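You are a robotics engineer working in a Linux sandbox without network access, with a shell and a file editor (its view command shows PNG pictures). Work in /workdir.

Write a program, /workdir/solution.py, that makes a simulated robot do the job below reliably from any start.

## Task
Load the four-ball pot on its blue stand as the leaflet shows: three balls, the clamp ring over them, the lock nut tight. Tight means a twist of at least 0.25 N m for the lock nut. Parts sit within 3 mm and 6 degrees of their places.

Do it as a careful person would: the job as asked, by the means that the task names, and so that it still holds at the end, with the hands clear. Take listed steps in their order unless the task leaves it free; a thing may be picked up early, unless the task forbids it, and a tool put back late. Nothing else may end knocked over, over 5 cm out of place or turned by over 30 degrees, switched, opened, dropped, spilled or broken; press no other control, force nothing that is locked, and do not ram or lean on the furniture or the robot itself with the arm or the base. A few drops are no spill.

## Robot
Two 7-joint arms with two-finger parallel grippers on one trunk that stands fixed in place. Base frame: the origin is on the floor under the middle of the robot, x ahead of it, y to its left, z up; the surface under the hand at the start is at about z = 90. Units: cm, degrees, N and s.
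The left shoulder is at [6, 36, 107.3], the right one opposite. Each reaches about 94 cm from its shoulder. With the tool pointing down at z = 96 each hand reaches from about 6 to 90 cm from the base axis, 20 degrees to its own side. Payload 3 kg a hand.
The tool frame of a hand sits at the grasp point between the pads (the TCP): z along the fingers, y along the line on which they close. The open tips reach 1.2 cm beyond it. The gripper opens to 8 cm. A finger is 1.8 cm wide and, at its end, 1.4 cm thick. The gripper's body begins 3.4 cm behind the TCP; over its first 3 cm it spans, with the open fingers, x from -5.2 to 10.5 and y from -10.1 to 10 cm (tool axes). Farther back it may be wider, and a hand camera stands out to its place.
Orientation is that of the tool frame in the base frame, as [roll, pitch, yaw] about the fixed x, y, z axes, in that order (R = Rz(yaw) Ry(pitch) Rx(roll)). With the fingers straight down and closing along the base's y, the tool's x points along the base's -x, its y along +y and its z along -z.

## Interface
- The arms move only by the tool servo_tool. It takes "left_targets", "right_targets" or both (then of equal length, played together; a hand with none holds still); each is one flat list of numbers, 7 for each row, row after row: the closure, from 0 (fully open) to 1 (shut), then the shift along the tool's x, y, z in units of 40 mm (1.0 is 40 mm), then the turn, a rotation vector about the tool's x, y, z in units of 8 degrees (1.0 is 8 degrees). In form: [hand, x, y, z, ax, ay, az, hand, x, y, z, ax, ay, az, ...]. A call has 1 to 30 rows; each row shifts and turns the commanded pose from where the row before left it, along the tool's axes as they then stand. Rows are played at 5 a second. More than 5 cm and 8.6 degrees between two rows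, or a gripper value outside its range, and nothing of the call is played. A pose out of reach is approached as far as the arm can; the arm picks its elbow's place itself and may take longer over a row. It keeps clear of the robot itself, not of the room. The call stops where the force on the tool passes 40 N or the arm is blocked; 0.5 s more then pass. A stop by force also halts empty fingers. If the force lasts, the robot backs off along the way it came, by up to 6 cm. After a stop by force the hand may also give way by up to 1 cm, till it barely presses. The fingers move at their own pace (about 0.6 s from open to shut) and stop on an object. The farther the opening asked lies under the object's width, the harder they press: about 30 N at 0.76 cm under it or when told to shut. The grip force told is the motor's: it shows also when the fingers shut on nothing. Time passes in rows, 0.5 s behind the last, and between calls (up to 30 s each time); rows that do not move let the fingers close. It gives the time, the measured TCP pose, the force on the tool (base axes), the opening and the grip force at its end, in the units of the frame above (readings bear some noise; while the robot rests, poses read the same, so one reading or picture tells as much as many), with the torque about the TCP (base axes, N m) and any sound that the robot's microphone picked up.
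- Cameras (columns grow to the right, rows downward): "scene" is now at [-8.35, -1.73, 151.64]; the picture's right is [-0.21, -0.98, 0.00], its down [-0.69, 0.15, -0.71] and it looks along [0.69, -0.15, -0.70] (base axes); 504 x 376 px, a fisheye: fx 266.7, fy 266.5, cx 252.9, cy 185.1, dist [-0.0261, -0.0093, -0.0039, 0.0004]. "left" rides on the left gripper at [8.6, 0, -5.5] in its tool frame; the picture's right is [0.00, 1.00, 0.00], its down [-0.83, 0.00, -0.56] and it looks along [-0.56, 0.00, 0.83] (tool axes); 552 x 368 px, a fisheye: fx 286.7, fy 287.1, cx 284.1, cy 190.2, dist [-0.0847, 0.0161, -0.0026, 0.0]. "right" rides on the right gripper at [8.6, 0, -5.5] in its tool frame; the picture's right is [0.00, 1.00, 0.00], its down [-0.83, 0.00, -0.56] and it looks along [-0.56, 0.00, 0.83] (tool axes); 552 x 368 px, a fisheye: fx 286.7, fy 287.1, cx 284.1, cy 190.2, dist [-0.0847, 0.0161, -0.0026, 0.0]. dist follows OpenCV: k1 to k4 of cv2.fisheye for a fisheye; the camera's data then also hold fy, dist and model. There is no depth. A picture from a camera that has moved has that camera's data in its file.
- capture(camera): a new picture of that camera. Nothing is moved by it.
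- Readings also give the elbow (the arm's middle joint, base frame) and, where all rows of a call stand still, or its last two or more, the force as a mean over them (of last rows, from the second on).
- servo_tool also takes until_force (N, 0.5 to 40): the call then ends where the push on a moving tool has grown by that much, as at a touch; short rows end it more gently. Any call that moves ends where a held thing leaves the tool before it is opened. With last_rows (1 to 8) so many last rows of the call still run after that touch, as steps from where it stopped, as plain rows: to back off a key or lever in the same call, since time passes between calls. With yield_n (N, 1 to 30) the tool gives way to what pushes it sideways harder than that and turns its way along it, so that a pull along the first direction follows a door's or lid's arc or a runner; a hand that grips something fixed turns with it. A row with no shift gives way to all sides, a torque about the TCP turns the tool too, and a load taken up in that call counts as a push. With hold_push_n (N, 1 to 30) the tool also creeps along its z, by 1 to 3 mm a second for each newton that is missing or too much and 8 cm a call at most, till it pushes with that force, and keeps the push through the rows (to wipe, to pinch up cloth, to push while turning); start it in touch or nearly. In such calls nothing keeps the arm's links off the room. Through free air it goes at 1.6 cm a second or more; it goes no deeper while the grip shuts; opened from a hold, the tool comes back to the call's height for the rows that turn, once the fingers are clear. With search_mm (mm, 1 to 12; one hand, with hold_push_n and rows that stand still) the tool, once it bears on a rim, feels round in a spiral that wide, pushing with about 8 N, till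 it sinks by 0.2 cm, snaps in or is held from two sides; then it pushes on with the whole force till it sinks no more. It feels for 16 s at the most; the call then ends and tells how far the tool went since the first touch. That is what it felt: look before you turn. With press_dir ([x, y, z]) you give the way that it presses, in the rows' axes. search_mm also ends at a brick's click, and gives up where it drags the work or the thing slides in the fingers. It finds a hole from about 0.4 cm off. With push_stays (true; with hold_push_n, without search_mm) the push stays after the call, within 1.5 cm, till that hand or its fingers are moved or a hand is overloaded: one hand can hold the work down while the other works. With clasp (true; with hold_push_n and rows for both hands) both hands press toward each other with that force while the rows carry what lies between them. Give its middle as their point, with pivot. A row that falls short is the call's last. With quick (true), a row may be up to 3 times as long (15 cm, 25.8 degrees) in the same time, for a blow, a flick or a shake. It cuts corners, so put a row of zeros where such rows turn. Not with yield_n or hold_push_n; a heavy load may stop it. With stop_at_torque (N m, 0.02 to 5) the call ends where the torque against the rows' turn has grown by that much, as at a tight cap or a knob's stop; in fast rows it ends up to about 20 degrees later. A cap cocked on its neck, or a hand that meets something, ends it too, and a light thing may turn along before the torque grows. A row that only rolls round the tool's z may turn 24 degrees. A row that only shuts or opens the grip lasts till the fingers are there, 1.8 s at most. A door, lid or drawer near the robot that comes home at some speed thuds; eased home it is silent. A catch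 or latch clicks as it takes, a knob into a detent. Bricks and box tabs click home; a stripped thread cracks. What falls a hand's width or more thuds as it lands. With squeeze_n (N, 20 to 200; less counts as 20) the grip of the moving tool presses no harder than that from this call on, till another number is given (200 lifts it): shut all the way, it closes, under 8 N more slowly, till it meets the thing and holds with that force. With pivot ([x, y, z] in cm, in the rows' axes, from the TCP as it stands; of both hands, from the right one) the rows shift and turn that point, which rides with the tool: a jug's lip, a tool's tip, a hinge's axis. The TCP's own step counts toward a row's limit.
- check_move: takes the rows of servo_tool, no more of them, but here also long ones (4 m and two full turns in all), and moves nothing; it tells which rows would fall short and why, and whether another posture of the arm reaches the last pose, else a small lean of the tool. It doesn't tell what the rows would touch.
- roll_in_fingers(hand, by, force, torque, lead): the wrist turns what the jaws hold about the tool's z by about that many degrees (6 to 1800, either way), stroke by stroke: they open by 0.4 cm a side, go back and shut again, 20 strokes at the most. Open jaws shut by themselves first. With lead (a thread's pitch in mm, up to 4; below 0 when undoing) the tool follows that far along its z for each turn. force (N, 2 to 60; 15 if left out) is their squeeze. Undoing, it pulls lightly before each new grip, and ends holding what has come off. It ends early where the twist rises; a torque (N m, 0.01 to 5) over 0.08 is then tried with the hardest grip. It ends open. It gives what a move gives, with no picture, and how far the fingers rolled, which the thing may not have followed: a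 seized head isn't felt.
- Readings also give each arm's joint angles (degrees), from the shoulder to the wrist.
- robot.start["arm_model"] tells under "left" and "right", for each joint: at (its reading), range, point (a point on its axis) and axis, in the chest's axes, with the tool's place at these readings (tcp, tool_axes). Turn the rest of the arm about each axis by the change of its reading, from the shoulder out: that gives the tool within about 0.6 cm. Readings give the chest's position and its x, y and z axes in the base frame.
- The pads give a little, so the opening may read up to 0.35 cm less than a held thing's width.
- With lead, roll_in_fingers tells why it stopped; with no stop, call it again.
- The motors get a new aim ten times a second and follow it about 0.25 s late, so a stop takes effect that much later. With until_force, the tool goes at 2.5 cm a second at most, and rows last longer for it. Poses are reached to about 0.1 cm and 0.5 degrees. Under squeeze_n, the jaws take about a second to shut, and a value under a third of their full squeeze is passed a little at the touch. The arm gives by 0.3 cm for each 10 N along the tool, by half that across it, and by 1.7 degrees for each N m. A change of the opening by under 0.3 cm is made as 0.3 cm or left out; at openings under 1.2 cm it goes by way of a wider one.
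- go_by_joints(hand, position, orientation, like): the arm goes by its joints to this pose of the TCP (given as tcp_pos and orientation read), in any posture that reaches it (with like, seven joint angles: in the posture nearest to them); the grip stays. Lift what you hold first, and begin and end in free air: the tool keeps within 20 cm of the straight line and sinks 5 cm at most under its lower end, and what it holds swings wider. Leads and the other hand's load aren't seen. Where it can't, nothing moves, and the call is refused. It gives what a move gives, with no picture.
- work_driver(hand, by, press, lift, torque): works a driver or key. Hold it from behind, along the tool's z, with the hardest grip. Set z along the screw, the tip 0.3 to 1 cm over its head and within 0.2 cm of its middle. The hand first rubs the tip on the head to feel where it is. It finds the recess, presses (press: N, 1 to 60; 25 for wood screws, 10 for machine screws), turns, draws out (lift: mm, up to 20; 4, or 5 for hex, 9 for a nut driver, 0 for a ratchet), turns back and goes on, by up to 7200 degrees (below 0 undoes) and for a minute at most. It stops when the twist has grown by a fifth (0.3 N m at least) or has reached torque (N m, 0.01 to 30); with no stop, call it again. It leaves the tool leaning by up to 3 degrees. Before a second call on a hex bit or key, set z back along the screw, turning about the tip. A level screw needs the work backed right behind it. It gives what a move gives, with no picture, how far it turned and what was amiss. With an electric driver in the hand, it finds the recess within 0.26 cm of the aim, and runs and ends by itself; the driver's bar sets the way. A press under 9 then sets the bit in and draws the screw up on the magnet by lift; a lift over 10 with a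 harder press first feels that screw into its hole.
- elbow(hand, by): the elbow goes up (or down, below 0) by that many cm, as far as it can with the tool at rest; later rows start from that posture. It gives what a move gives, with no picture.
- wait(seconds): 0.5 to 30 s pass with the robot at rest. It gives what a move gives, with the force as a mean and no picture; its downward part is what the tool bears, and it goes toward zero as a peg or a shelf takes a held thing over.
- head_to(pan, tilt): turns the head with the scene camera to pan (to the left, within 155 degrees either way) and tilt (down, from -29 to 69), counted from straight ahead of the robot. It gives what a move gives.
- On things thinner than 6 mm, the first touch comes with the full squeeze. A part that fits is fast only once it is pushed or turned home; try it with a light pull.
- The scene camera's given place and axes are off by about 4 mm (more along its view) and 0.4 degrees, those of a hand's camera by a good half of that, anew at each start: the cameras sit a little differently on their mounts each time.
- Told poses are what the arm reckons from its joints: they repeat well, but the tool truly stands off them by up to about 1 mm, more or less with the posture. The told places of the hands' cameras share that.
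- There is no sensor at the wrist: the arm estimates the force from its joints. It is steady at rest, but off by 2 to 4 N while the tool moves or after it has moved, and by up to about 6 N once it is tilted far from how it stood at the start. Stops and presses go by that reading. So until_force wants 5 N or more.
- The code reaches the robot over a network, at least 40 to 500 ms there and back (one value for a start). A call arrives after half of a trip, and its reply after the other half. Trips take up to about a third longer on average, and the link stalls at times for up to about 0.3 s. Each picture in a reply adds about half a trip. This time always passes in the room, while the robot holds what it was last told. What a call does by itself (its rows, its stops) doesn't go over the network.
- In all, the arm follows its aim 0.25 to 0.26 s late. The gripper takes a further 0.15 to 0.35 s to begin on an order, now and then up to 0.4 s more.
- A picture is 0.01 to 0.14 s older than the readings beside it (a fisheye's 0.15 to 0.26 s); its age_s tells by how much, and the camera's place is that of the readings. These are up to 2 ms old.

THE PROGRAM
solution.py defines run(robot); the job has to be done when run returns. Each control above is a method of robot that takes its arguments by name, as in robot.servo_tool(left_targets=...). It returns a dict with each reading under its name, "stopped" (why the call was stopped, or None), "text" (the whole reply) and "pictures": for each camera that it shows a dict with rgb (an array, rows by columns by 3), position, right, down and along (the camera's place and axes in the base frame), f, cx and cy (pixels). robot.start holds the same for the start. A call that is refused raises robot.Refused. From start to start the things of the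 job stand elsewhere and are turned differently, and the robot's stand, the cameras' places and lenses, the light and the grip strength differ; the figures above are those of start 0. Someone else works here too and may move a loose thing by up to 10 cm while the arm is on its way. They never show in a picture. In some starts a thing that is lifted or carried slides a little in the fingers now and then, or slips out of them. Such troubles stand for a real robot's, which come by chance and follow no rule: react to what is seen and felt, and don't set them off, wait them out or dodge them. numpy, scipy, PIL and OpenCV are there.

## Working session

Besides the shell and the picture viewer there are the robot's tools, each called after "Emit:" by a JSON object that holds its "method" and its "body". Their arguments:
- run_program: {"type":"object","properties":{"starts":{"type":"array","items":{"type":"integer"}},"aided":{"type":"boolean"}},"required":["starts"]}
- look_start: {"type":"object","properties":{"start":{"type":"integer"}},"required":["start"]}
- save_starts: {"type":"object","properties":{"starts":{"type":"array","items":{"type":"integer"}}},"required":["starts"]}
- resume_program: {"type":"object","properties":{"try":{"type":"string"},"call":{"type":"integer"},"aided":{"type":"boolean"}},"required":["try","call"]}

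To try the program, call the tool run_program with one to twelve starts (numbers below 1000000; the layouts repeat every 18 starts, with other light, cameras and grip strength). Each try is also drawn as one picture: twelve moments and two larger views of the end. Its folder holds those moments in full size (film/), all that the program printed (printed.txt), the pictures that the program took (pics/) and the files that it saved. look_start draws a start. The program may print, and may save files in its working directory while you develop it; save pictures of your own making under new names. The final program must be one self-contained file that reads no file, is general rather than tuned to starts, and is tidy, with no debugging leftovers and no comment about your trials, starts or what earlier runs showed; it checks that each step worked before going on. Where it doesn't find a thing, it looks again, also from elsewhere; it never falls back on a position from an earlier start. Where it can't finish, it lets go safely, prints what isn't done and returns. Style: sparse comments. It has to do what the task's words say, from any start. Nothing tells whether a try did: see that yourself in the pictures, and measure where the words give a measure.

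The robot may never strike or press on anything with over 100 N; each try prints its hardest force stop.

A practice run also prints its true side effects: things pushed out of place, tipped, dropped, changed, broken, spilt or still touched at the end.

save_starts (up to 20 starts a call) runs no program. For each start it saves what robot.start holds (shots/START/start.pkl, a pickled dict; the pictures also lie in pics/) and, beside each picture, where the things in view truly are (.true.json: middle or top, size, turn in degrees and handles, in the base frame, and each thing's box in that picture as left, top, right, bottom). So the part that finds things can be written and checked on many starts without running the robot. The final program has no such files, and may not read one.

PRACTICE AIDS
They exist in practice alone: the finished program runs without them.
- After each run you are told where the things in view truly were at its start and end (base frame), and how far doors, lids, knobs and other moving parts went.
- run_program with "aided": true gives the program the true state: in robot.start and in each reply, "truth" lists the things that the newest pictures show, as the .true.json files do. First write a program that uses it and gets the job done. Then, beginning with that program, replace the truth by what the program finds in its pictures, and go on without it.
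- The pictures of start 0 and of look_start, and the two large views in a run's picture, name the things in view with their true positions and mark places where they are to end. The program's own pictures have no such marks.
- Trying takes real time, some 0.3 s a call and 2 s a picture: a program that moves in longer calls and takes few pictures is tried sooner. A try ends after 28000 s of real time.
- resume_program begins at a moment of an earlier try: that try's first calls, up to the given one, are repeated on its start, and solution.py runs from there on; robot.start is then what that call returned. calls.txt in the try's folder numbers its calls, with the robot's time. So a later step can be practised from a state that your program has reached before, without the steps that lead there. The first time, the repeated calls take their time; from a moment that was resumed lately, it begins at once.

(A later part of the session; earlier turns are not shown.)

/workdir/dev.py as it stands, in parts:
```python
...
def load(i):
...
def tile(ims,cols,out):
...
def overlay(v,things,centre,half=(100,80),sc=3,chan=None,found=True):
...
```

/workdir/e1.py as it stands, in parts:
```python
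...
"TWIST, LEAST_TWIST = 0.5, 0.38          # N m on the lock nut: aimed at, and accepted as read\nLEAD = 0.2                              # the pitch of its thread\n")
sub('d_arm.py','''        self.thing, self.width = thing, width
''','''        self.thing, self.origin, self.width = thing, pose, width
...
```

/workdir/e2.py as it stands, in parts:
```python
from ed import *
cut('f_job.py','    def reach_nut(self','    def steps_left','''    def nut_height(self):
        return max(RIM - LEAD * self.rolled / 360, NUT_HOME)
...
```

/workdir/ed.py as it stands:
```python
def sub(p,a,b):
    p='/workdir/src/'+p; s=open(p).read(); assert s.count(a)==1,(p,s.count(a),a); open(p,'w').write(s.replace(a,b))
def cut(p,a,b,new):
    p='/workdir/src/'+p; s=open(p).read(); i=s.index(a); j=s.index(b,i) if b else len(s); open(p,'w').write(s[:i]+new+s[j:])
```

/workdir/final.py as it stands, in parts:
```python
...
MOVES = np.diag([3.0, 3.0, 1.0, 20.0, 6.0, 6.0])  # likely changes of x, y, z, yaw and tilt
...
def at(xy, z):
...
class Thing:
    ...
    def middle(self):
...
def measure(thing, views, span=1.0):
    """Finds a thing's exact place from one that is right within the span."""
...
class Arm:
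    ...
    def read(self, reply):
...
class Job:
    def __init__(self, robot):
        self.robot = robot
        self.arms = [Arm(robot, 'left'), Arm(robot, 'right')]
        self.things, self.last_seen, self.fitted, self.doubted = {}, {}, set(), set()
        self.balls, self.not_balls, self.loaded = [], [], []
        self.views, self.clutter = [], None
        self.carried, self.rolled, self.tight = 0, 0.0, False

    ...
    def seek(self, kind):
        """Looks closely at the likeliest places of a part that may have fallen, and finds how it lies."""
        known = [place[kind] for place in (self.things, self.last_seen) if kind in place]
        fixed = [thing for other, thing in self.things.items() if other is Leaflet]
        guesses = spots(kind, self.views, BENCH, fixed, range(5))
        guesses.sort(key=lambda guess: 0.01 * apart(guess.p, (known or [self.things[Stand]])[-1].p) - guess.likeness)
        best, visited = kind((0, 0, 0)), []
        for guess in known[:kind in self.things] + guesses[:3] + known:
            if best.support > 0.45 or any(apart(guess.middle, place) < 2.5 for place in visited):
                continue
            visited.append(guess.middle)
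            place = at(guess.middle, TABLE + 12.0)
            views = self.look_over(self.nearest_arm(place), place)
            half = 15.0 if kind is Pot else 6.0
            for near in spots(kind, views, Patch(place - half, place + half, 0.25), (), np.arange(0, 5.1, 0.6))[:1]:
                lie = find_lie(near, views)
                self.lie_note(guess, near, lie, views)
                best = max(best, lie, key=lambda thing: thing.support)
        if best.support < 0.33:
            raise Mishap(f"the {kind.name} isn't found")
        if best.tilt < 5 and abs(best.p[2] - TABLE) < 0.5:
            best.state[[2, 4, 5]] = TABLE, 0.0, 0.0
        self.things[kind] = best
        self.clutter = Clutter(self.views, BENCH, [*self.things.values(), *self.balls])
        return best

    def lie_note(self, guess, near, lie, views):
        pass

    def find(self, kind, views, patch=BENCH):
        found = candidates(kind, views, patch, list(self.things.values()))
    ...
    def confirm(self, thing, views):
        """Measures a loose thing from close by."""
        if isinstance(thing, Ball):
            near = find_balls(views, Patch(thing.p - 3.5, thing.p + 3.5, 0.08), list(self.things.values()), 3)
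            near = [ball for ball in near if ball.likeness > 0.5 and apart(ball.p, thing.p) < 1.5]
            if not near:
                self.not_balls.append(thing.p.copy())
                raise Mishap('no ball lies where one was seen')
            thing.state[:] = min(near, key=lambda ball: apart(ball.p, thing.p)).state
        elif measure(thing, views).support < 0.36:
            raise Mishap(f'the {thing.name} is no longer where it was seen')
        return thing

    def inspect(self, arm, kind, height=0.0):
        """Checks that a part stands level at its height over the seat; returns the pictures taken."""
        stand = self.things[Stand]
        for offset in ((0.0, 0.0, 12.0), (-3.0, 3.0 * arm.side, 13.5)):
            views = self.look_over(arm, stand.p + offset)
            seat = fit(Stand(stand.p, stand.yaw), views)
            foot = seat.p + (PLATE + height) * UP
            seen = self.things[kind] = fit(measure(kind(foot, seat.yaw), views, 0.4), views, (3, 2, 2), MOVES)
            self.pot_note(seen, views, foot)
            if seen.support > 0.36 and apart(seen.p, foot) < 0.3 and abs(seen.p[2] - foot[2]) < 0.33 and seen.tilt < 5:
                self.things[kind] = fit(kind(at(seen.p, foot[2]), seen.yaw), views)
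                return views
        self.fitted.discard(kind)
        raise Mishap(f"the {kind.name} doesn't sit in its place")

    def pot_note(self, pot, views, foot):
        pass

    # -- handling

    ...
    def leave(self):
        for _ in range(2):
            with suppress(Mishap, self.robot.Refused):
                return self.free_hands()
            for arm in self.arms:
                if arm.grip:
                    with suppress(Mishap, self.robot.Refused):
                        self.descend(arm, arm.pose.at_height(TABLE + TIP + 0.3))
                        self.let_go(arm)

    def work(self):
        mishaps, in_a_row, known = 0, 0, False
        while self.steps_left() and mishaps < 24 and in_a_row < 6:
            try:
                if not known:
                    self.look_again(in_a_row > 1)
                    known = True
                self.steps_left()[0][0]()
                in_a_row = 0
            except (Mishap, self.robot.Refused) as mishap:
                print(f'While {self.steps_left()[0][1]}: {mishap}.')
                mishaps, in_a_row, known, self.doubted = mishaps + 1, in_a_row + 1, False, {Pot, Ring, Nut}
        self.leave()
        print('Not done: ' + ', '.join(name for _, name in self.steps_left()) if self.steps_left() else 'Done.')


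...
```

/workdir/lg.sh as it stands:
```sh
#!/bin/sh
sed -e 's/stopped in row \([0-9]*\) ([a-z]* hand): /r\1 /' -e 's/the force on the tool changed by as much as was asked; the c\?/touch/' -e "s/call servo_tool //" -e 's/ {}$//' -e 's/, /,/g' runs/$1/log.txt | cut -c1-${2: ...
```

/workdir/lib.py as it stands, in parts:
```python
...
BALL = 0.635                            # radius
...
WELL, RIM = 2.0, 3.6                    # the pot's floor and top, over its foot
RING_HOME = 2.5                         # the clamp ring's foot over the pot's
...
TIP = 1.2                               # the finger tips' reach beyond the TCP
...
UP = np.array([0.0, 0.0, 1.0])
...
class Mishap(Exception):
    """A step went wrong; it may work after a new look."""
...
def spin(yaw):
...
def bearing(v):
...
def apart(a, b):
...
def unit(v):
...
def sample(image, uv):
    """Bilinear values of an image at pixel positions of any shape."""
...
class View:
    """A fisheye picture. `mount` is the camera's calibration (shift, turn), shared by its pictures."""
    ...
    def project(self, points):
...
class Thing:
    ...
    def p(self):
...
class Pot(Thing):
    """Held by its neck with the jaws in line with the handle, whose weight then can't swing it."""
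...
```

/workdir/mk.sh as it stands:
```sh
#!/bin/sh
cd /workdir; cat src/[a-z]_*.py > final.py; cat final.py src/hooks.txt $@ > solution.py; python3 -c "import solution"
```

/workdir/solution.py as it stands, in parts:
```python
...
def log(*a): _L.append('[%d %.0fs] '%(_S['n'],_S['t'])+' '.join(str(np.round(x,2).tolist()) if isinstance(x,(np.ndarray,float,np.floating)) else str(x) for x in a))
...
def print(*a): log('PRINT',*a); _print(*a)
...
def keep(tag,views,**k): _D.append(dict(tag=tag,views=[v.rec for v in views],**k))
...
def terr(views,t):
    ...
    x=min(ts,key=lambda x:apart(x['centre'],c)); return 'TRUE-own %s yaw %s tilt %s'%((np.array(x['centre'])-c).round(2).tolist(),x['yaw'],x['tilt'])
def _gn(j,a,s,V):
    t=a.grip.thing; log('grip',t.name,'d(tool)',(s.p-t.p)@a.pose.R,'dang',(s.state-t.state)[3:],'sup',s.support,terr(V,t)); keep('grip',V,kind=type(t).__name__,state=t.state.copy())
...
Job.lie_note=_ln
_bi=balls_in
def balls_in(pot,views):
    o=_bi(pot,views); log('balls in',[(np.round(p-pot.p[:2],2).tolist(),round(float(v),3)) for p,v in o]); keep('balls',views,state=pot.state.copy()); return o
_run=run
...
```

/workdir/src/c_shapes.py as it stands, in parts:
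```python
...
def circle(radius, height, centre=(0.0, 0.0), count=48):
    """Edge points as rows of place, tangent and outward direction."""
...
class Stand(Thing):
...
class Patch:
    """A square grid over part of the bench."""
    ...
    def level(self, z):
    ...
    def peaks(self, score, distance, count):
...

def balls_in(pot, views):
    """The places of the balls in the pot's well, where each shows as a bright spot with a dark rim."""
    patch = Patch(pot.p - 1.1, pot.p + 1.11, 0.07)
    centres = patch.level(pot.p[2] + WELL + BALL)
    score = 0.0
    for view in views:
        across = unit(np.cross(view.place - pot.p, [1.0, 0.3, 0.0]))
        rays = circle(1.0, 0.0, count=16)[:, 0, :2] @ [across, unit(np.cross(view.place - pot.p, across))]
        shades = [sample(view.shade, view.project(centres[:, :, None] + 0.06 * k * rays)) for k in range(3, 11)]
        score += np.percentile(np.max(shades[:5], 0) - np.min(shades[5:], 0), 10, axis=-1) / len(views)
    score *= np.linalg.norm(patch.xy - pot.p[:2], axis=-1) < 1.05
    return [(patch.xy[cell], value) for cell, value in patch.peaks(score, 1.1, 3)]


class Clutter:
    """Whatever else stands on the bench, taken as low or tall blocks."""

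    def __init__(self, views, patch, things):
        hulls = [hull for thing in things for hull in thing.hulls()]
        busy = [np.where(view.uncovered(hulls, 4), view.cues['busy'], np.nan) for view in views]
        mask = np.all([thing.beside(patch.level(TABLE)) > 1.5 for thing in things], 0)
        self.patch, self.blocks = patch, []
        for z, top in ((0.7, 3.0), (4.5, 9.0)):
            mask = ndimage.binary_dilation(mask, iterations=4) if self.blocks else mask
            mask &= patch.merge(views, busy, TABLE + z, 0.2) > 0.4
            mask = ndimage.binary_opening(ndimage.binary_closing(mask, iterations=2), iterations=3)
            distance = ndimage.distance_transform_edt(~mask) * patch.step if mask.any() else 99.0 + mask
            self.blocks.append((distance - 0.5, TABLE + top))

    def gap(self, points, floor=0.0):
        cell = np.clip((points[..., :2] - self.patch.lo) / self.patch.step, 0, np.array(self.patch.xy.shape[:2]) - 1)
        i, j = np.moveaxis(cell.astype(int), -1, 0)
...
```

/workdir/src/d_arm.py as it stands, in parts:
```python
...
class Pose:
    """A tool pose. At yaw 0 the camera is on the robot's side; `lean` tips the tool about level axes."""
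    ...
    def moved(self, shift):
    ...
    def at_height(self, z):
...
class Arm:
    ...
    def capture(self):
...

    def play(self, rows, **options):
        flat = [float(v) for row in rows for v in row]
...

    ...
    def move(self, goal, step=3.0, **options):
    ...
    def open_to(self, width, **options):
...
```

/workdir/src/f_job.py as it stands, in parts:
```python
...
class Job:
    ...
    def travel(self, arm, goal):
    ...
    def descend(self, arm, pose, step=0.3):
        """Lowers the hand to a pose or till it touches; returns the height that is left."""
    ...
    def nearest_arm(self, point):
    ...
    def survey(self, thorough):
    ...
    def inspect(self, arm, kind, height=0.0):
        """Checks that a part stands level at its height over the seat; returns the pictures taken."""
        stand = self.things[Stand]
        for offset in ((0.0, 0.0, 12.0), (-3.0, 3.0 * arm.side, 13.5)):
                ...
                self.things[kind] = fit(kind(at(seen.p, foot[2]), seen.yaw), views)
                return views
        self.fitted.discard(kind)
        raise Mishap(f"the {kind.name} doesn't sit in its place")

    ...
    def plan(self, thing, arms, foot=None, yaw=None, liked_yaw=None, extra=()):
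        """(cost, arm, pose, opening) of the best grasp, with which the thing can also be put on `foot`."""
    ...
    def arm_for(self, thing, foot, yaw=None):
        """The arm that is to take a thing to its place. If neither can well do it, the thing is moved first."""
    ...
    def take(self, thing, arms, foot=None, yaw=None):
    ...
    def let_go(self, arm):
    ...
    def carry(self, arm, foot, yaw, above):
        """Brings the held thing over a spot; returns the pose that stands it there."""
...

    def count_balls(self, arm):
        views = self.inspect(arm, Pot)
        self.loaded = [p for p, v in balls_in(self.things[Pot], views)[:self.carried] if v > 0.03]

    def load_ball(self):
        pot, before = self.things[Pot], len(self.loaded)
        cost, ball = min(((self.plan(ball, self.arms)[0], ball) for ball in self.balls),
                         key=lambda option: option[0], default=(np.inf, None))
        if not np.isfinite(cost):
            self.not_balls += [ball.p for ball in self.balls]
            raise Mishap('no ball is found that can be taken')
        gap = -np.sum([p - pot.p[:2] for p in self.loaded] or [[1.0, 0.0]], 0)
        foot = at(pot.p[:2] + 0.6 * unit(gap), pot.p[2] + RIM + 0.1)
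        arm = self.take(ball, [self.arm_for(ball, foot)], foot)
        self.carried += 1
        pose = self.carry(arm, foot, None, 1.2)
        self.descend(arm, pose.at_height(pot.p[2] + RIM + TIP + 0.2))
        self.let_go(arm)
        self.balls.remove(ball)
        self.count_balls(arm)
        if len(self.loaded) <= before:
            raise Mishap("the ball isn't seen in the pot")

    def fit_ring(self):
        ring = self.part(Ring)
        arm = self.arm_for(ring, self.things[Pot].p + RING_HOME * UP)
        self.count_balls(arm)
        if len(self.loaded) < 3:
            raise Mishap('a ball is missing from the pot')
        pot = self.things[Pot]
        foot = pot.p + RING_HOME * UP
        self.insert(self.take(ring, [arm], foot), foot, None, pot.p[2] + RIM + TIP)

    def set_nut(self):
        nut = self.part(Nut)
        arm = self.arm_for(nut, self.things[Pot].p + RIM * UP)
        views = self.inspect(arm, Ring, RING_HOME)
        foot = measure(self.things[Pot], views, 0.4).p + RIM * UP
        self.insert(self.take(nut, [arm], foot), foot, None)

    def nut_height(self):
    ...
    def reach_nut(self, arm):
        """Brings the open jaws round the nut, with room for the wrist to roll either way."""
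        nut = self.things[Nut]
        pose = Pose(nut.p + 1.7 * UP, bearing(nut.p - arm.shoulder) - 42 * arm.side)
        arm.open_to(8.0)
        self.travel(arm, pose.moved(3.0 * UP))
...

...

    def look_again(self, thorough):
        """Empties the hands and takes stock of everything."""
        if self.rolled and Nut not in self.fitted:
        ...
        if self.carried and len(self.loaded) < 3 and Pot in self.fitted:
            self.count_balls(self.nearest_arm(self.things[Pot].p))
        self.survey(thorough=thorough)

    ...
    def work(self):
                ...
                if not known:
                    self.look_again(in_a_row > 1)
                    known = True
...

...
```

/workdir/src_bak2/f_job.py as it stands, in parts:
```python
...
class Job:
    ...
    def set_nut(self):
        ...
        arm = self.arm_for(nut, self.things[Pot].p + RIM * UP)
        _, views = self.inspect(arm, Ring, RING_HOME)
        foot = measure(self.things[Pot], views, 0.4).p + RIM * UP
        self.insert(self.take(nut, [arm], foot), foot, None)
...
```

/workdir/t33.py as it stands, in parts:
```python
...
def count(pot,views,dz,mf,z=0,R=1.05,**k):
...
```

```bash
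cd /workdir && python3 - <<'EOF'
from dev import *
W=pickle.load(open('data/wells2.pkl','rb'))
def slim(s):
    v=View(s['pic'],s['mount'],s['tool'],s['opening'])
    for k in('cues','grey','blue','gold','vivid','valid','rgb'): delattr(v,k)
    v.shade=v.shade.astype(np.float32); return v
pickle.dump([(f,st,seen,T,[slim(s) for s in vs]) for f,st,seen,T,vs in W],open('data/wells3.pkl','wb'))
EOF
sed -i -e "s/^W=pickle.*/D=pickle.load(open('data\/wells3.pkl','rb'))/" -e "/^D=\[(f/d" t33.py; free -m | head -2; time python3 t33.py
```

```text
               total        used        free      shared  buff/cache   available
Mem:            3984         523        2780          13         904        3460
old [0.018, 0.034, 0.045, 0.049, 0.05, 0.05] 0.107 [0.053, 0.043, 0.036, 0.035, 0.03, 0.029] 8_start103 0_start16
seen [0.054, 0.056, 0.057, 0.057, 0.06, 0.063] 0.11 [0.055, 0.039, 0.034, 0.034, 0.033, 0.032] 8_start103 0_start16
mf3 [0.055, 0.062, 0.075, 0.075, 0.078, 0.079] 0.133 [0.072, 0.049, 0.045, 0.044, 0.042, 0.041] 8_start103 0_start16
seen mf3 [0.066, 0.068, 0.077, 0.078, 0.08, 0.083] 0.1365 [0.054, 0.045, 0.042, 0.04, 0.039, 0.038] 8_start103 0_start16
seen mf5 [0.073, 0.076, 0.084, 0.084, 0.085, 0.085] 0.1435 [0.068, 0.054, 0.052, 0.045, 0.045, 0.044] 8_start103 0_start16
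mf5 [0.067, 0.071, 0.08, 0.083, 0.085, 0.086] 0.1415 [0.072, 0.052, 0.051, 0.051, 0.048, 0.048] 8_start103 0_start16
seen mf3 p0 [0.042, 0.045, 0.048, 0.05, 0.051, 0.056] 0.1045 [0.03, 0.025, 0.021, 0.02, 0.018, 0.017] 8_start106 0_start16
seen mf3 p20 [0.081, 0.09, 0.103, 0.104, 0.104, 0.106] 0.169 [0.082, 0.079, 0.075, 0.071, 0.067, 0.067] 8_start103 8_start108
seen mf3 o7 [0.077, 0.084, 0.09, 0.091, 0.093, 0.094] 0.17 [0.086, 0.067, 0.063, 0.061, 0.058, 0.057] 8_start103 0_start16
real	1m36.167s
user	1m14.720s
sys	0m20.702s
```

```bash
cd /workdir && cat > t34.py <<'EOF'
from t33 import *
for name,mf,k in (('mf5 p0',5,dict(pct=0)),('mf3 p0 o7',3,dict(pct=0,inner=(2,7),outer=(8,12))),('mf3 p0 b',3,dict(pct=0,inner=(2,8),outer=(8,12))),('mf3 p0 c',3,dict(pct=0,inner=(4,8),outer=(8,11)))):
    Tt=[];F=[];P=[];PF=[]
    for f,st,seen,T,V in D:
        pot=Pot(seen[:3],seen[3])
        h=count(pot,V,0,mf,z=0.95,R=1.4,**k)[0]
        if any(t[2]>94.2 for t in T): P.append((round(float(h[1]),3),(h[0]-pot.p[:2]).round(1).tolist())); continue
        PF.append(round(float(h[1]),3))
        o=count(pot,V,0,mf,**k); n=len(T)
        Tt+=[(round(float(v),3),f[2:]) for _,v in o[:n]]; F+=[(round(float(v),3),f[2:]) for _,v in o[n:]]
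    print(name,[a for a,b in sorted(Tt)[:6]],np.median([t[0] for t in Tt]),[a for a,b in sorted(F)[::-1][:6]],sorted(Tt)[0][1],sorted(F)[-1][1])
    print('   perched',P,sorted(PF)[::-1][:6],np.median(PF))
EOF
time python3 t34.py
```

```text
mf5 p0 [0.045, 0.052, 0.056, 0.058, 0.059, 0.061] 0.1135 [0.03, 0.03, 0.028, 0.028, 0.027, 0.025] 8_start106 0_start16
   perched [(0.082, [-1.4, 0.1]), (0.101, [0.5, 0.0]), (0.095, [0.5, -0.2]), (0.092, [-1.4, 0.2]), (0.116, [0.5, -0.1]), (0.101, [-1.4, 0.2])] [0.174, 0.153, 0.152, 0.152, 0.147, 0.147] 0.079
mf3 p0 o7 [0.057, 0.058, 0.059, 0.062, 0.063, 0.066] 0.138 [0.046, 0.039, 0.033, 0.031, 0.03, 0.023] 7_start0 0_start15
   perched [(0.105, [-1.4, 0.0]), (0.096, [0.6, 0.0]), (0.092, [-1.2, 0.1]), (0.108, [-1.3, 0.0]), (0.132, [-1.2, -0.0]), (0.106, [-1.4, 0.2])] [0.163, 0.153, 0.144, 0.144, 0.142, 0.142] 0.087
mf3 p0 b [0.058, 0.061, 0.062, 0.063, 0.066, 0.07] 0.1405 [0.046, 0.04, 0.033, 0.031, 0.03, 0.027] 8_start103 0_start15
   perched [(0.105, [-1.4, 0.0]), (0.099, [0.3, 0.3]), (0.108, [-1.3, -0.0]), (0.109, [-1.3, -0.0]), (0.136, [-1.2, -0.0]), (0.109, [-1.3, 0.1])] [0.163, 0.153, 0.15, 0.148, 0.146, 0.145] 0.088
mf3 p0 c [0.031, 0.036, 0.037, 0.038, 0.038, 0.038] 0.09 [0.021, 0.02, 0.02, 0.018, 0.017, 0.016] 7_start0 0_start16
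   perched [(0.059, [-1.4, 0.2]), (0.064, [0.4, 0.1]), (0.084, [-1.2, -0.0]), (0.088, [-1.3, -0.0]), (0.09, [-1.3, -0.0]), (0.089, [-1.3, 0.1])] [0.11, 0.109, 0.105, 0.102, 0.101, 0.1] 0.047
real	1m32.011s
user	1m10.581s
sys	0m20.293s
```

```bash
cd /workdir && for f in runs/0{1[5-9],20}_*/printed.txt; do grep -hE "While|slip" $f | sed "s|^|$(basename $(dirname $f)) |" ; done | cut -c1-130 | sort | uniq -c | head -50; ./lg.sh 028_start110 220 | grep -E "ring|PRINT|sound" | grep -v survey | head -30
```

```text
      2 019_start4 While fitting the clamp ring: the clamp ring doesn't sit in its place.
      5 019_start4 While fitting the clamp ring: the clamp ring isn't found.
      1 020_start10 While setting the lock nut on: the lock nut is no longer where it was seen.
      1 020_start12 While fitting the clamp ring: the clamp ring has slipped out of the fingers.
      1 020_start12 While seating the pot: a finger met something on the way to the pot.
      1 020_start12 While tightening the lock nut: the left arm stopped: the arm fell short.
      5 020_start12 While tightening the lock nut: the left hand fell short of its goal.
      1 020_start14 While fitting the clamp ring: the clamp ring has slipped out of the fingers.
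      1 020_start14 While seating the pot: the pot has slipped out of the fingers.
      1 020_start15 While seating the pot: a finger met something on the way to the pot.
      1 020_start17 While seating the pot: the pot doesn't go into its place.
      1 020_start23 While seating the pot: the pot is no longer where it was seen.
      1 020_start8 While fitting the clamp ring: the clamp ring has slipped out of the fingers.
      1 020_start8 While seating the pot: the pot has slipped out of the fingers.
[142 250s] confirm clamp ring [53.3,7.72,90.0,0.0] -> [53.32,7.6,90.0,0.0] sup 0.68 TRUE [53.3,7.7,91.0] yaw -133.0 tilt 0 z [90.0,92.1]
[146 254s] confirm clamp ring [53.32,7.6,90.0,0.0] -> [53.37,7.53,90.0,0.0] sup 0.72 TRUE [53.3,7.7,91.0] yaw -133.0 tilt 0 z [90.0,92.1]
[149 259s] took clamp ring left [53.31,7.63,92.0] yaw -30.0 lean [-0.14,-0.04] op 3.52 offset [-0.16,0.0,2.0]
[151 262s] PRINT While fitting the clamp ring: the clamp ring has slipped out of the fingers.
[180 311s] lie clamp ring guess [53.1,7.7,91.0] near [53.1,7.7,91.6] -> [53.09,7.67,91.13] yaw 1 tilt 1 sup 0.67 TRUE-own [0.01,0.13,-0.13] yaw -132.0 tilt 0
[192 332s] confirm clamp ring [53.09,7.7,90.0,1.48] -> [53.14,7.62,90.0,1.48] sup 0.67 TRUE [53.1,7.8,91.0] yaw -132.0 tilt 0 z [90.0,92.1]
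[196 336s] confirm clamp ring [53.14,7.62,90.0,1.48] -> [53.21,7.62,90.0,1.48] sup 0.72 TRUE [53.1,7.8,91.0] yaw -132.0 tilt 0 z [90.0,92.1]
[199 341s] took clamp ring left [53.06,7.62,92.0] yaw -29.7 lean [-0.14,-0.04] op 3.52 offset [-0.17,0.0,2.0]
[201 344s] PRINT While fitting the clamp ring: the clamp ring has slipped out of the fingers.
[250 420s] lie clamp ring guess [54.5,7.0,91.0] near [54.5,7.0,91.6] -> [54.49,6.99,91.11] yaw -0 tilt 2 sup 0.69 TRUE-own [0.01,0.11,-0.11] yaw -129.0 tilt 0
[262 440s] confirm clamp ring [54.48,7.02,90.0,-0.29] -> [54.54,6.95,90.0,-0.29] sup 0.69 TRUE [54.5,7.1,91.0] yaw -129.0 tilt 0 z [90.0,92.1]
[266 445s] confirm clamp ring [54.54,6.95,90.0,-0.29] -> [54.57,6.9,90.0,-0.29] sup 0.71 TRUE [54.5,7.1,91.0] yaw -129.0 tilt 0 z [90.0,92.1]
[269 450s] took clamp ring left [54.59,6.94,91.99] yaw -30.3 lean [0.04,-0.14] op 3.52 offset [-0.02,-0.0,1.99]
[278 467s] let go clamp ring [65.09,8.78,94.06,-0.39,0.0,0.0] yaw -30.4
[294 494s] seen clamp ring d [-0.04,-0.12,0.07] [-97.27,1.1,-0.74] sup 0.51 TRUE-own [-0.05,0.14,-0.12] yaw -130.0 tilt 0
[336 648s] PRINT The lock nut bears 0.61 N m.
[338 654s] PRINT Done.
```

```bash
cd /workdir && cat > e3.py <<'EOF'
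from ed import *
cut('c_shapes.py','def balls_in(','class Clutter','''def balls_in(pot, views):
    """The places of the balls on the pot's floor, where each shows as a bright spot with a dark rim."""
    patch = Patch(pot.p - 1.3, pot.p + 1.31, 0.07)
    centres = patch.level(pot.p[2] + WELL + BALL)[:, :, None]
    score = 0.0
    for view in views:
        across = unit(np.cross(view.place - pot.p, [1.0, 0.3, 0.0]))
        rays = circle(1.0, 0.0, count=16)[:, 0, :2] @ [across, unit(np.cross(view.place - pot.p, across))]
        shades = [sample(view.shade, view.project(centres + 0.06 * k * rays)) for k in range(2, 12)]
        score += ndimage.maximum_filter((np.max(shades[:6], 0) - np.min(shades[6:], 0)).min(-1), 3) / len(views)
    score *= np.linalg.norm(patch.xy - pot.p[:2], axis=-1) < 1.05
    return [patch.xy[cell] for cell, value in patch.peaks(score, 1.05, 3) if value > 0.04]


''')
sub('f_job.py','''        """Checks that a part stands level at its height over the seat; returns the pictures taken."""''','''        """Checks that a part stands level at its height over the seat; returns it as seen, and the pictures."""''')
sub('f_job.py',"                return views\n","                return seen, views\n")
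sub('f_job.py',"        views = self.inspect(arm, Ring, RING_HOME)\n","        _, views = self.inspect(arm, Ring, RING_HOME)\n")
cut('f_job.py','    def count_balls(','    def fit_ring(','''    def count_balls(self, arm):
        pot, views = self.inspect(arm, Pot)
        self.loaded = [place - pot.p[:2] for place in balls_in(pot, views)[:self.carried]]
        return len(self.loaded)

    def drop_point(self):
        """A free place by the wall of the pot's well that leaves room for the other balls."""
        pot, places = self.things[Pot], circle(0.75, RIM + 0.1, count=36)[:, 0]
        best = max(places, key=lambda p: min([apart(p, ball) for ball in self.loaded], default=-p[0]))
        if len(self.loaded) == 1:
            best = best @ spin(50.0)
        return pot.p + best

    def level_balls(self, arm):
        """Turns the shut fingers over the pot's mouth, which rolls off a ball that rests on another."""
        pot = self.things[Pot]
        pose = arm.mid_roll(pot.p + (RIM + TIP + 0.15) * UP)
        arm.open_to(0.0)
        self.travel(arm, Pose(pose.p + 2.0 * UP, pose.yaw - 90))
        self.descend(arm, Pose(pose.p, pose.yaw - 90))
        arm.move(Pose(pose.p, pose.yaw + 90), until_force=12.0)
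        arm.move(arm.pose.moved(4.0 * UP), 1.0)

    def load_ball(self):
        cost, ball = min(((self.plan(ball, self.arms)[0], ball) for ball in self.balls),
                         key=lambda option: option[0], default=(np.inf, None))
        if not np.isfinite(cost):
            self.not_balls += [ball.p for ball in self.balls]
            raise Mishap('no ball is found that can be taken')
        before, foot = len(self.loaded), self.drop_point()
        arm = self.take(ball, [self.arm_for(ball, foot)], foot)
        self.carried += 1
        self.descend(arm, self.carry(arm, foot, None, 1.2).at_height(self.things[Pot].p[2] + RIM + TIP + 0.2))
        self.let_go(arm)
        self.balls.remove(ball)
        if self.count_balls(arm) <= before:
            self.level_balls(arm)
            if self.count_balls(arm) <= before:
                raise Mishap("the ball isn't seen in the pot")

''')
sub('f_job.py','''        self.count_balls(arm)
        if len(self.loaded) < 3:
''','''        if self.count_balls(arm) < 3:
''')
sub('f_job.py','''        """Brings the open jaws round the nut, with room for the wrist to roll either way."""
        nut = self.things[Nut]
        pose = Pose(nut.p + 1.7 * UP, bearing(nut.p - arm.shoulder) - 42 * arm.side)
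''','''        pose = arm.mid_roll(self.things[Nut].p + 1.7 * UP)
''')
sub('d_arm.py','''    def play(self''','''    def mid_roll(self, point):
        """The upright pose at a point from which the wrist can roll equally far either way."""
        return Pose(point, bearing(point - self.shoulder) - 42.0 * self.side)

    def play(self''')
sub('f_job.py','''    def look_again(self, thorough):
        """Empties the hands and takes stock of everything."""''','''    def look_again(self, attempt):
        """Empties the hands and takes stock of everything, from more places after repeated mishaps."""''')
sub('f_job.py',"self.count_balls(self.nearest_arm(self.things[Pot].p))\n        self.survey(thorough=thorough)","self.count_balls(self.arms[attempt % 2])\n        self.survey(thorough=attempt > 1)")
sub('f_job.py',"self.look_again(in_a_row > 1)","self.look_again(in_a_row)")
sub('hooks.txt',"[(np.round(p-pot.p[:2],2).tolist(),round(float(v),3)) for p,v in o]","[np.round(p-pot.p[:2],2).tolist() for p in o]")
EOF
python3 e3.py
cat > src/x_level.txt <<'EOF'
def _run(robot):
    j=Job(robot); j.things[Stand]=Stand((65.0,-6.0,90.0),-90); j.things[Pot]=Pot((65.05,-5.93,91.2),-90); j.carried=3; arm=j.arms[0]
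    def truth():
        o=robot.capture(camera='left'); return [t['centre'] for t in o['truth'] if t['name'] in('test ball',)]
    log(truth())
    j.level_balls(arm); log(truth())
    j.count_balls(arm)
EOF
./mk.sh src/x_level.txt
```

```text
(no output)
```

Emit:
{"method": "resume_program", "body": {"try": "028_start108", "call": 132, "aided": true}}

```text
start 108: the program ran to its end; ended at 236 s after 14 calls; force stops 0; side effects: none; picture: runs/029_start108/film.png
truly, at the start (base frame, cm): ball pot middle [54.4, -27.5, 91.8], turned -13.0 degrees; test ball middle [77.6, 9.0, 90.6], turned 80.0 degrees; test ball middle [73.1, 0.7, 90.6], turned 94.0 degrees; test ball middle [50.0, -17.4, 90.6], turned -1.0 degrees; clamp ring middle [65.9, 12.8, 91.0], turned 10.0 degrees; lock nut middle [50.7, -8.0, 91.0], turned 78.0 degrees; ball rest middle [59.0, 13.0, 91.0], turned -90.0 degrees; filter funnel middle [66.8, -49.5, 93.7], turned -90.0 degrees; yellow membrane cassette middle [57.6, -51.5, 90.5], turned -90.0 degrees; filter funnel middle [66.4, -57.0, 93.7], turned -90.0 degrees
truly, at the end (base frame, cm): ball pot middle [65.0, -10.8, 93.0], turned -90.0 degrees; test ball middle [64.6, -6.7, 93.8], turned -62.0 degrees; test ball middle [65.8, -6.3, 93.8], turned 34.0 degrees; test ball middle [65.1, -5.2, 93.8], turned -7.0 degrees; clamp ring middle [65.9, 12.8, 91.0], turned 10.0 degrees; lock nut middle [50.7, -8.0, 91.0], turned 78.0 degrees; ball rest middle [59.0, 13.0, 91.0], turned -90.0 degrees; four-ball pot leaflet middle [95.0, -8.4, 103.3], turned -103.0 degrees; yellow membrane cassette middle [57.6, -51.5, 90.5], turned -90.0 degrees; blue membrane cassette middle [57.0, -58.0, 90.5], turned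 -90.0 degrees; filter funnel middle [66.8, -49.5, 93.7], turned -90.0 degrees; red membrane cassette middle [58.2, -64.5, 90.5], turned -90.0 degrees; filter funnel middle [66.4, -57.0, 93.7], turned -90.0 degrees; filter funnel middle [66.0, -64.5, 93.7], turned -90.0 degrees
```

```bash
cd /workdir && ./lg.sh 029_start108 300
```

```text
[1 0s] [[63.8,-6.0,94.8],[65.9,-5.9,93.8],[64.6,-5.7,93.8]]
[4 221s] descend [65.05,-5.93,96.15] left 0.05 xy err [-0.02,-0.07]
[7 228s] [[64.6,-6.7,93.8],[65.8,-6.3,93.8],[65.1,-5.2,93.8]]
[14 236s] seen pot d [-0.04,0.05,0.11] [-90.23,-0.52,1.63] sup 0.57 TRUE-own [-0.08,0.14,-0.15] yaw -90.0 tilt 0
[14 236s] balls in [[0.1,0.73],[-0.46,-0.67],[0.73,-0.25]]
[14 236s] end cpu 0.62 yaw guess off 16.86
```

```bash
cd /workdir && cat > e4.py <<'EOF'
from ed import *
sub('f_job.py','''                lie = find_lie(near, views)
                self.lie_note(guess, near, lie, views)
                best = max(best, lie, key=lambda thing: thing.support)
''','''                best = max(best, find_lie(near, views), key=lambda thing: thing.support)
''')
sub('f_job.py','''    def lie_note(self, guess, near, lie, views):
        pass

''','')
sub('f_job.py','''    def pot_note(self, pot, views, foot):
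        pass

''','')
sub('f_job.py',"            self.pot_note(seen, views, foot)\n","")
cut('hooks.txt','def _gn(','_bi=balls_in','''_fit=fit
def fit(t,views,reaches=(4,2,2),moves=None,mounts=()):
    b=t.state.copy(); o=_fit(t,views,reaches,moves,mounts)
    if moves is MOVES and reaches==(3,2,2): log('seen',t.name,'d',t.p-at(_S['job'].things[Stand].p,b[2]),t.state[3:],'sup',t.support,terr(views,t)); keep('inspect',views,kind=type(t).__name__,state=t.state.copy())
    return o
_fl=find_lie
def find_lie(n,views):
    t=_fl(n,views); log('lie',t.name,'near',n.middle.round(1),'->',t.middle,'yaw %.0f tilt %.0f sup %.2f'%(t.yaw,t.tilt,t.support),terr(views,t)); keep('lie',views,kind=type(t).__name__,state=t.state.copy(),guess=n.state.copy()); return t
''')
sub('f_job.py',"            except (Mishap, self.robot.Refused) as mishap:","            except self.troubles as mishap:")
s=open('src/f_job.py').read().replace("suppress(Mishap, self.robot.Refused)","suppress(*self.troubles)"); open('src/f_job.py','w').write(s)
sub('f_job.py',"        self.robot = robot\n","        self.troubles = (Mishap, robot.Refused, ValueError)\n")
sub('f_job.py',"elif measure(thing, views).support < 0.36:","elif measure(thing, views).support < 0.38:")
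EOF
python3 e4.py; sed -i 's/j\.robot\.wait/arm.robot.wait/; s/j\.robot\.start/arm.robot.start/' src/x_ball.txt; ./mk.sh; grep -n "self.robot" src/f_job.py; awk 'length>120{print FILENAME":"FNR": "length}' src/[a-z]_*.py | grep -v '^src/x_'; python3 -m pyflakes final.py 2>&1 | head; python3 - <<'EOF'
import re,ast
s=open('final.py').read()
names=set(re.findall(r'def (\w+)',s))|set(re.findall(r'^([A-Z_]+)\b',s,re.M))|set(re.findall(r'self\.(\w+)',s))
for n in sorted(names):
    if len(re.findall(r'\b'+n+r'\b',s))<2: print('unused',n)
L=s.split('\n')
for i,l in enumerate(L):
    if re.match(r'(def|class) |# -----',l) and i>2 and not (L[i-1]=='' and L[i-2]=='') and not L[i-2].startswith('# ---'): print('blank',i+1,l[:50])
    if i>2 and l and L[i-1]==L[i-2]==L[i-3]=='': print('3 blank',i+1)
print(len(L))
EOF
grep -h "confirm \(pot\|clamp\|lock\)" runs/028_*/log.txt | sed -e 's/.*confirm \([a-z]*\).*sup \([0-9.]*\).*/\1 \2/' | sort | awk '{n[$1]++; if(n[$1]<7)a[$1]=a[$1]" "$2} END{for(k in a)print k,a[k]}'; grep -h "seen \(pot\|clamp\|lock\)" runs/028_*/log.txt | sed -e 's/.*seen \([a-z]*\).*sup \([0-9.]*\).*/\1 \2/' | sort | awk '{n[$1]++; if(n[$1]<7)a[$1]=a[$1]" "$2} END{for(k in a)print k,a[k],n[k]}'
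```

```text
src/c_shapes.py:151: 122
src/c_shapes.py:202: 121
src/c_shapes.py:217: 123
src/c_shapes.py:416: 124
src/d_arm.py:52: 122
src/d_arm.py:141: 121
src/d_arm.py:164: 121
src/d_arm.py:170: 121
src/f_job.py:103: 123
python3.13: No module named pyflakes
unused run
blank 668 # ------------------------------------------------
1442
lock  0.0 0.37 0.5 0.55 0.62 0.64
pot  0.04 0.43 0.5 0.52 0.53 0.53
clamp  0.59 0.59 0.64 0.67 0.67 0.68
lock  0.43 0.44 0.6 0.6 0.61 0.63 22
pot  0.42 0.45 0.47 0.51 0.54 0.55 67
clamp  0.38 0.51 0.52 0.52 0.53 0.53 12
```

```bash
cd /workdir && grep -H "confirm \(pot\|clamp\|lock\).*sup 0.\(3\|4\)" runs/028_*/log.txt | cut -c1-210; grep -H "seen \(pot\|clamp\|lock\).*sup 0.\(3\|4[0-5]\)" runs/028_*/log.txt | cut -c1-200; cat > t35.py <<'EOF'
from dev import *
import sys
ims=[]
for f in sorted(glob.glob('runs/028_*')):
    R=pickle.load(open(f+'/rec.pkl','rb'))
    L=[l for l in open(f+'/log.txt') if ('confirm lock' in l and 'sup 0.37' in l) or ('seen clamp' in l and 'sup 0.38' in l)]
    for l in L:
        n=int(l[1:].split()[0])
        for r in R:
            if r['views'][-1]['n']==n and r['tag'] in('confirm','inspect'):
                t=globals()[r['kind']](r['state'][:3],r['state'][3],r['state'][4:])
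                for s in r['views']:
                    v=View(s['pic'],s['mount'],s['tool'],s['opening']); ims.append(overlay(v,[t],t.middle,(60,50),3))
tile(ims,3,'o.png')
EOF
python3 t35.py
```

```text
runs/028_start102/log.txt:[171 299s] confirm lock nut [71.56, -20.64, 90.0, 0.0] -> [71.47, -20.83, 90.0, 0.0] sup 0.37 TRUE [75.4, -24.5, 91.0] yaw 177.0 tilt 0 z [90.0, 92.1]
runs/028_start109/log.txt:[49 82s] confirm pot [66.51, -11.4, 90.0, 134.76] -> [66.39, -11.27, 90.0, 134.55] sup 0.43 TRUE [66.37, -11.49, 91.8] yaw 134.0 tilt 0 z [90.0, 93.6]
runs/028_start107/log.txt:[88 156s] seen pot d [-0.08, 0.19, 0.06] [-90.41, 1.32, 0.95] sup 0.42 TRUE-own [-0.05, -0.07, 0.05] yaw -90.0 tilt 0
runs/028_start107/log.txt:[139 251s] seen pot d [-0.04, 0.16, 0.06] [-90.43, 0.97, 0.4] sup 0.45 TRUE-own [-0.06, -0.07, 0.02] yaw -90.0 tilt 0
runs/028_start107/log.txt:[166 296s] seen clamp ring d [-0.09, 0.08, 0.11] [-80.84, -3.58, 1.98] sup 0.38 TRUE-own [0.02, -0.06, -0.16] yaw -93.0 tilt 0
runs/028_start107/log.txt:[190 334s] seen lock nut d [-0.02, 0.1, -0.01] [-85.3, -0.24, 1.46] sup 0.43 TRUE-own [-0.03, -0.03, 0.06] yaw -29.0 tilt 0
runs/028_start107/log.txt:[208 447s] seen lock nut d [0.08, -0.04, 0.06] [-80.01, -1.25, 1.37] sup 0.44 TRUE-own [-0.04, -0.02, -0.11] yaw -46.0 tilt 0
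```

View /workdir/o.png

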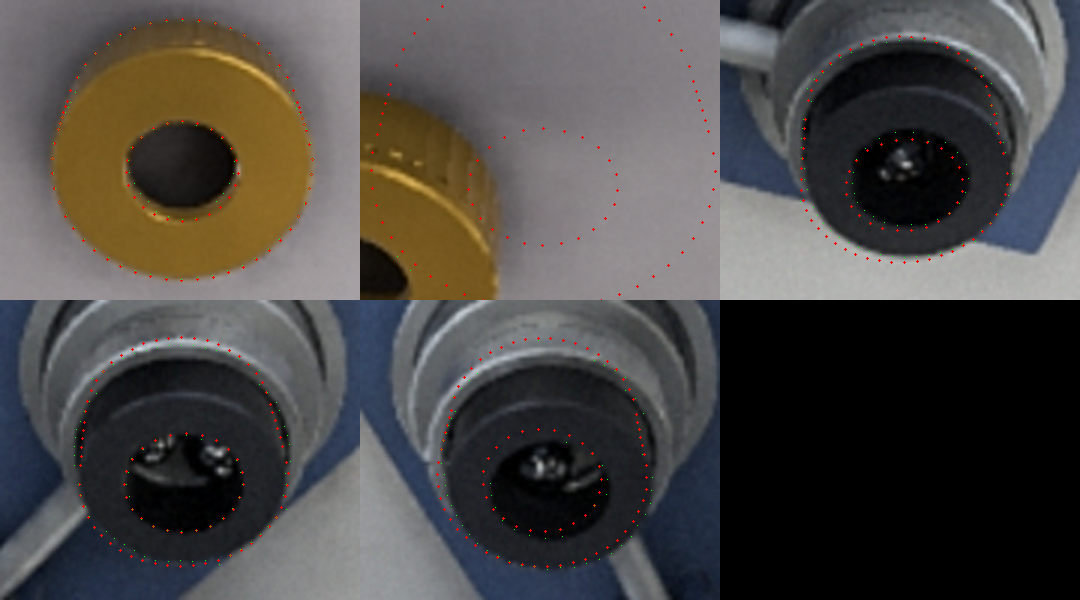

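```bash
cd /workdir && cat > t36.py <<'EOF'
from dev import *
for f in sorted(glob.glob('runs/028_*')):
    C=[l.split() for l in open(f+'/calls.txt') if l[0].isdigit()]
    dt=[float(b[1])-float(a[1]) for a,b in zip(C,C[1:]) if b[3]=='capture']
    R=[r for r in pickle.load(open(f+'/rec.pkl','rb')) if r['tag']=='inspect' and r['kind']=='Pot']
    out=[]
    for r in R[1:5:3]:
        V=[View(s['pic'],s['mount'].copy(),s['tool'],s['opening']) for s in r['views']]
        c=np.array([round(r['state'][0]/5)*5,round((r['state'][1]+1)/5)*5-1,90.]); 
        per=[fit(Stand(c,-90),[v],(6,3,2,2)) for v in V]
        out.append(r['views'][0]['arm'][0]+' '+' '.join('(%.2f %.2f %.1f)'%(*(p.p-c)[:2],p.yaw+90) for p in per)+' s%.2f'%fit(Stand(c,-90),V).support)
    print(f[-3:],'dt %.2f'%np.median(dt),'age %.2f'%np.mean([s['pic'].get('age_s',0) for r in R for s in r['views']]),' | '.join(out))
EOF
python3 t36.py
```

```text
100 dt 0.10 age 0.20 l (-0.09 0.04 -0.4) (-0.08 -0.01 -0.0) (-0.05 -0.02 0.0) s0.62 | r (0.04 0.02 0.0) (-0.01 -0.01 -0.4) (-0.02 -0.05 -0.1) s0.55
101 dt 0.10 age 0.20 l (-0.06 0.15 -0.3) (-0.07 0.01 -0.1) (-0.11 -0.04 0.1) s0.54 | l (-0.08 0.10 -0.1) (-0.03 0.04 -0.0) (-0.14 -0.01 0.1) s0.55
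102 dt 0.10 age 0.17 l (0.07 0.08 -0.4) (0.04 0.08 -0.2) (-0.01 0.07 -0.1) s0.62 | r (0.13 -0.04 -0.4) (0.07 -0.10 -0.2) (0.04 -0.11 -0.1) s0.55
103 dt 0.50 age 0.18 r (0.02 -0.13 0.1) (0.06 -0.02 -0.0) (-0.01 0.10 0.1) s0.48 | r (0.03 -0.14 0.0) (0.06 -0.03 -0.0) (-0.02 0.07 0.2) s0.49
104 dt 0.20 age 0.18 r (-0.04 0.05 0.1) (-0.04 0.03 -0.0) (0.04 -0.07 -0.1) s0.55 | l (-0.12 0.03 -0.1) (-0.03 0.03 0.1) (0.04 0.00 0.1) s0.52
105 dt 0.50 age 0.21 l (-0.12 0.06 -0.1) (-0.02 -0.01 -0.0) (-0.03 -0.17 0.1) s0.49 | l (-0.09 0.05 -0.0) (-0.02 -0.02 -0.0) (-0.04 -0.16 0.0) s0.53
106 dt 0.40 age 0.22 r (0.07 0.01 0.1) (0.05 -0.02 -0.1) (0.06 0.03 0.1) s0.64 | r (0.11 -0.07 -0.0) (0.10 -0.10 -0.0) (0.10 -0.08 -0.0) s0.64
107 dt 0.20 age 0.22 l (-0.12 0.17 -0.2) (0.09 -0.02 0.1) (0.01 -0.19 0.1) s0.38 | l (-0.11 0.14 -0.0) (0.09 0.00 0.1) (0.01 -0.17 0.1) s0.40
108 dt 0.10 age 0.20 r (-0.19 -0.08 0.5) (-0.01 -0.22 0.1) (0.02 -0.05 0.4) s0.40 | r (-0.02 -0.12 0.1) (-0.05 -0.17 -0.0) (-0.04 -0.01 0.4) s0.54
109 dt 0.10 age 0.18 l (-0.13 0.15 -0.3) (-0.06 0.12 -0.1) (-0.05 0.16 0.1) s0.60 | l (-0.12 0.04 -0.3) (-0.09 0.08 -0.1) (-0.04 0.06 -0.3) s0.61
110 dt 0.20 age 0.18 l (0.06 -0.14 0.1) (0.00 -0.07 -0.3) (0.01 -0.09 0.2) s0.59 | l (0.01 -0.12 -0.1) (-0.00 -0.06 -0.1) (-0.01 -0.10 0.2) s0.66
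111 dt 0.30 age 0.20 l (-0.04 0.05 -0.1) (-0.04 0.04 0.1) (-0.01 0.00 0.1) s0.63 | l (-0.09 0.11 -0.1) (-0.08 0.10 0.1) (-0.03 0.10 0.2) s0.64
```

```bash
cd /workdir && cat > t37.py <<'EOF'
from dev import *
for f in sorted(glob.glob('runs/028_*'))[2:9]:
    R=[r for r in pickle.load(open(f+'/rec.pkl','rb')) if r['tag']=='inspect']
    M={}; out=[]
    for r in R[:8]:
        a=r['views'][0]['arm']; m0=r['views'][0]['mount']; m=M.setdefault(a,m0.copy())
        V=[View(s['pic'],m,s['tool'],s['opening']) for s in r['views']]
        c=np.array([round(r['state'][0]/5)*5,round((r['state'][1]+1)/5)*5-1,90.]); 
        s0=fit(Stand(c,-90),V).support
        st=fit(Stand(c,-90),V,(6,3,2),mounts=[m])
        t=globals()[r['kind']](r['state'][:3],r['state'][3]); t=fit(measure(t,V,.4),V,(3,2,2),MOVES)
        out.append('%s %.2f>%.2f %s%.2f z%.2f t%.0f'%(a[0],s0,st.support,r['kind'][0],t.support,t.p[2],t.tilt))
        last=(a,m0.round(2).tolist(),m.round(2).tolist())
    print(f[-3:],' | '.join(out),'\n    ',*last)
EOF
python3 t37.py
```

```text
102 r 0.58>0.62 P0.68 z91.24 t0 | l 0.62>0.67 P0.83 z91.24 t0 | r 0.51>0.56 P0.70 z91.27 t0 | l 0.59>0.61 P0.75 z91.25 t1 | r 0.55>0.61 P0.74 z91.24 t0 | r 0.55>0.61 R0.60 z93.75 t0 | r 0.42>0.59 R0.56 z93.75 t1 | l 0.56>0.57 N0.73 z94.83 t1 
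     left [0.23, 0.4, -0.12, -0.0, -0.01, 0.13] [0.26, 0.43, -0.1, 0.17, -0.07, 0.13]
103 r 0.46>0.64 P0.66 z91.26 t1 | r 0.64>0.64 P0.67 z91.28 t0 | r 0.63>0.64 P0.68 z91.29 t0 | r 0.63>0.64 P0.69 z91.28 t0 | r 0.64>0.64 P0.70 z91.28 t0 | l 0.67>0.69 P0.82 z91.24 t0 | r 0.62>0.63 R0.57 z93.76 t1 | r 0.54>0.55 N0.70 z94.82 t2 
     right [0.14, 0.06, 0.12, 0.12, 0.48, -0.22] [0.24, 0.06, 0.04, 0.31, 0.39, -0.33]
104 r 0.62>0.64 P0.70 z91.25 t0 | r 0.60>0.61 P0.68 z91.24 t0 | l 0.57>0.66 P0.77 z91.24 t0 | r 0.45>0.55 P0.64 z91.30 t0 | l 0.48>0.66 P0.76 z91.20 t0 | r 0.51>0.63 R0.62 z93.72 t0 | r 0.50>0.51 N0.73 z94.79 t1 | r 0.54>0.54 N0.74 z94.17 t0 
     right [-0.13, 0.05, 0.04, -0.16, -0.05, 0.02] [-0.15, 0.0, 0.08, -0.36, -0.0, 0.14]
105 r 0.59>0.62 P0.67 z91.24 t0 | l 0.49>0.66 P0.79 z91.22 t0 | r 0.63>0.64 P0.73 z91.23 t0 | l 0.66>0.67 P0.80 z91.24 t0 | l 0.66>0.67 P0.81 z91.24 t0 | r 0.61>0.62 R0.60 z93.74 t0 | r 0.51>0.51 N0.79 z94.82 t1 | r 0.52>0.52 N0.77 z94.20 t1 
     right [-0.04, -0.01, -0.15, -0.24, 0.17, -0.12] [-0.05, 0.09, -0.14, -0.09, 0.18, -0.1]
106 r 0.63>0.64 P0.67 z91.27 t0 | r 0.62>0.64 P0.69 z91.28 t0 | r 0.62>0.63 P0.68 z91.29 t0 | l 0.65>0.67 P0.83 z91.22 t0 | r 0.62>0.64 P0.70 z91.28 t0 | r 0.60>0.63 R0.59 z93.80 t1 | r 0.53>0.53 N0.69 z94.84 t1 | r 0.53>0.53 N0.65 z94.21 t0 
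     right [-0.06, 0.38, -0.09, 0.08, -0.12, 0.23] [-0.03, 0.36, -0.06, 0.14, -0.12, 0.16]
107 l 0.45>0.68 P0.83 z91.20 t0 | l 0.62>0.65 P0.74 z91.22 t0 | r 0.57>0.59 P0.68 z91.29 t0 | l 0.56>0.66 P0.80 z91.20 t0 | l 0.58>0.67 P0.78 z91.24 t1 | l 0.66>0.67 R0.58 z93.76 t0 | l 0.52>0.57 N0.75 z94.82 t1 | l 0.56>0.59 N0.76 z94.21 t0 
     left [0.28, 0.26, -0.28, -0.56, -0.22, -0.26] [-0.01, 0.27, -0.34, -0.37, 0.2, -0.17]
108 r 0.45>0.61 P0.65 z91.18 t1 | r 0.37>0.61 P0.67 z91.19 t0 | r 0.56>0.63 P0.74 z91.23 t0 | l 0.59>0.62 P0.75 z91.19 t0 | r 0.54>0.62 P0.70 z91.25 t0 | r 0.56>0.57 P0.66 z91.29 t0 | r 0.46>0.52 P0.64 z91.27 t1 | r 0.51>0.55 P0.66 z91.32 t1 
     right [-0.09, -0.08, -0.23, -0.33, 0.44, -0.27] [0.04, -0.04, -0.32, -0.11, 0.34, -0.2]
```

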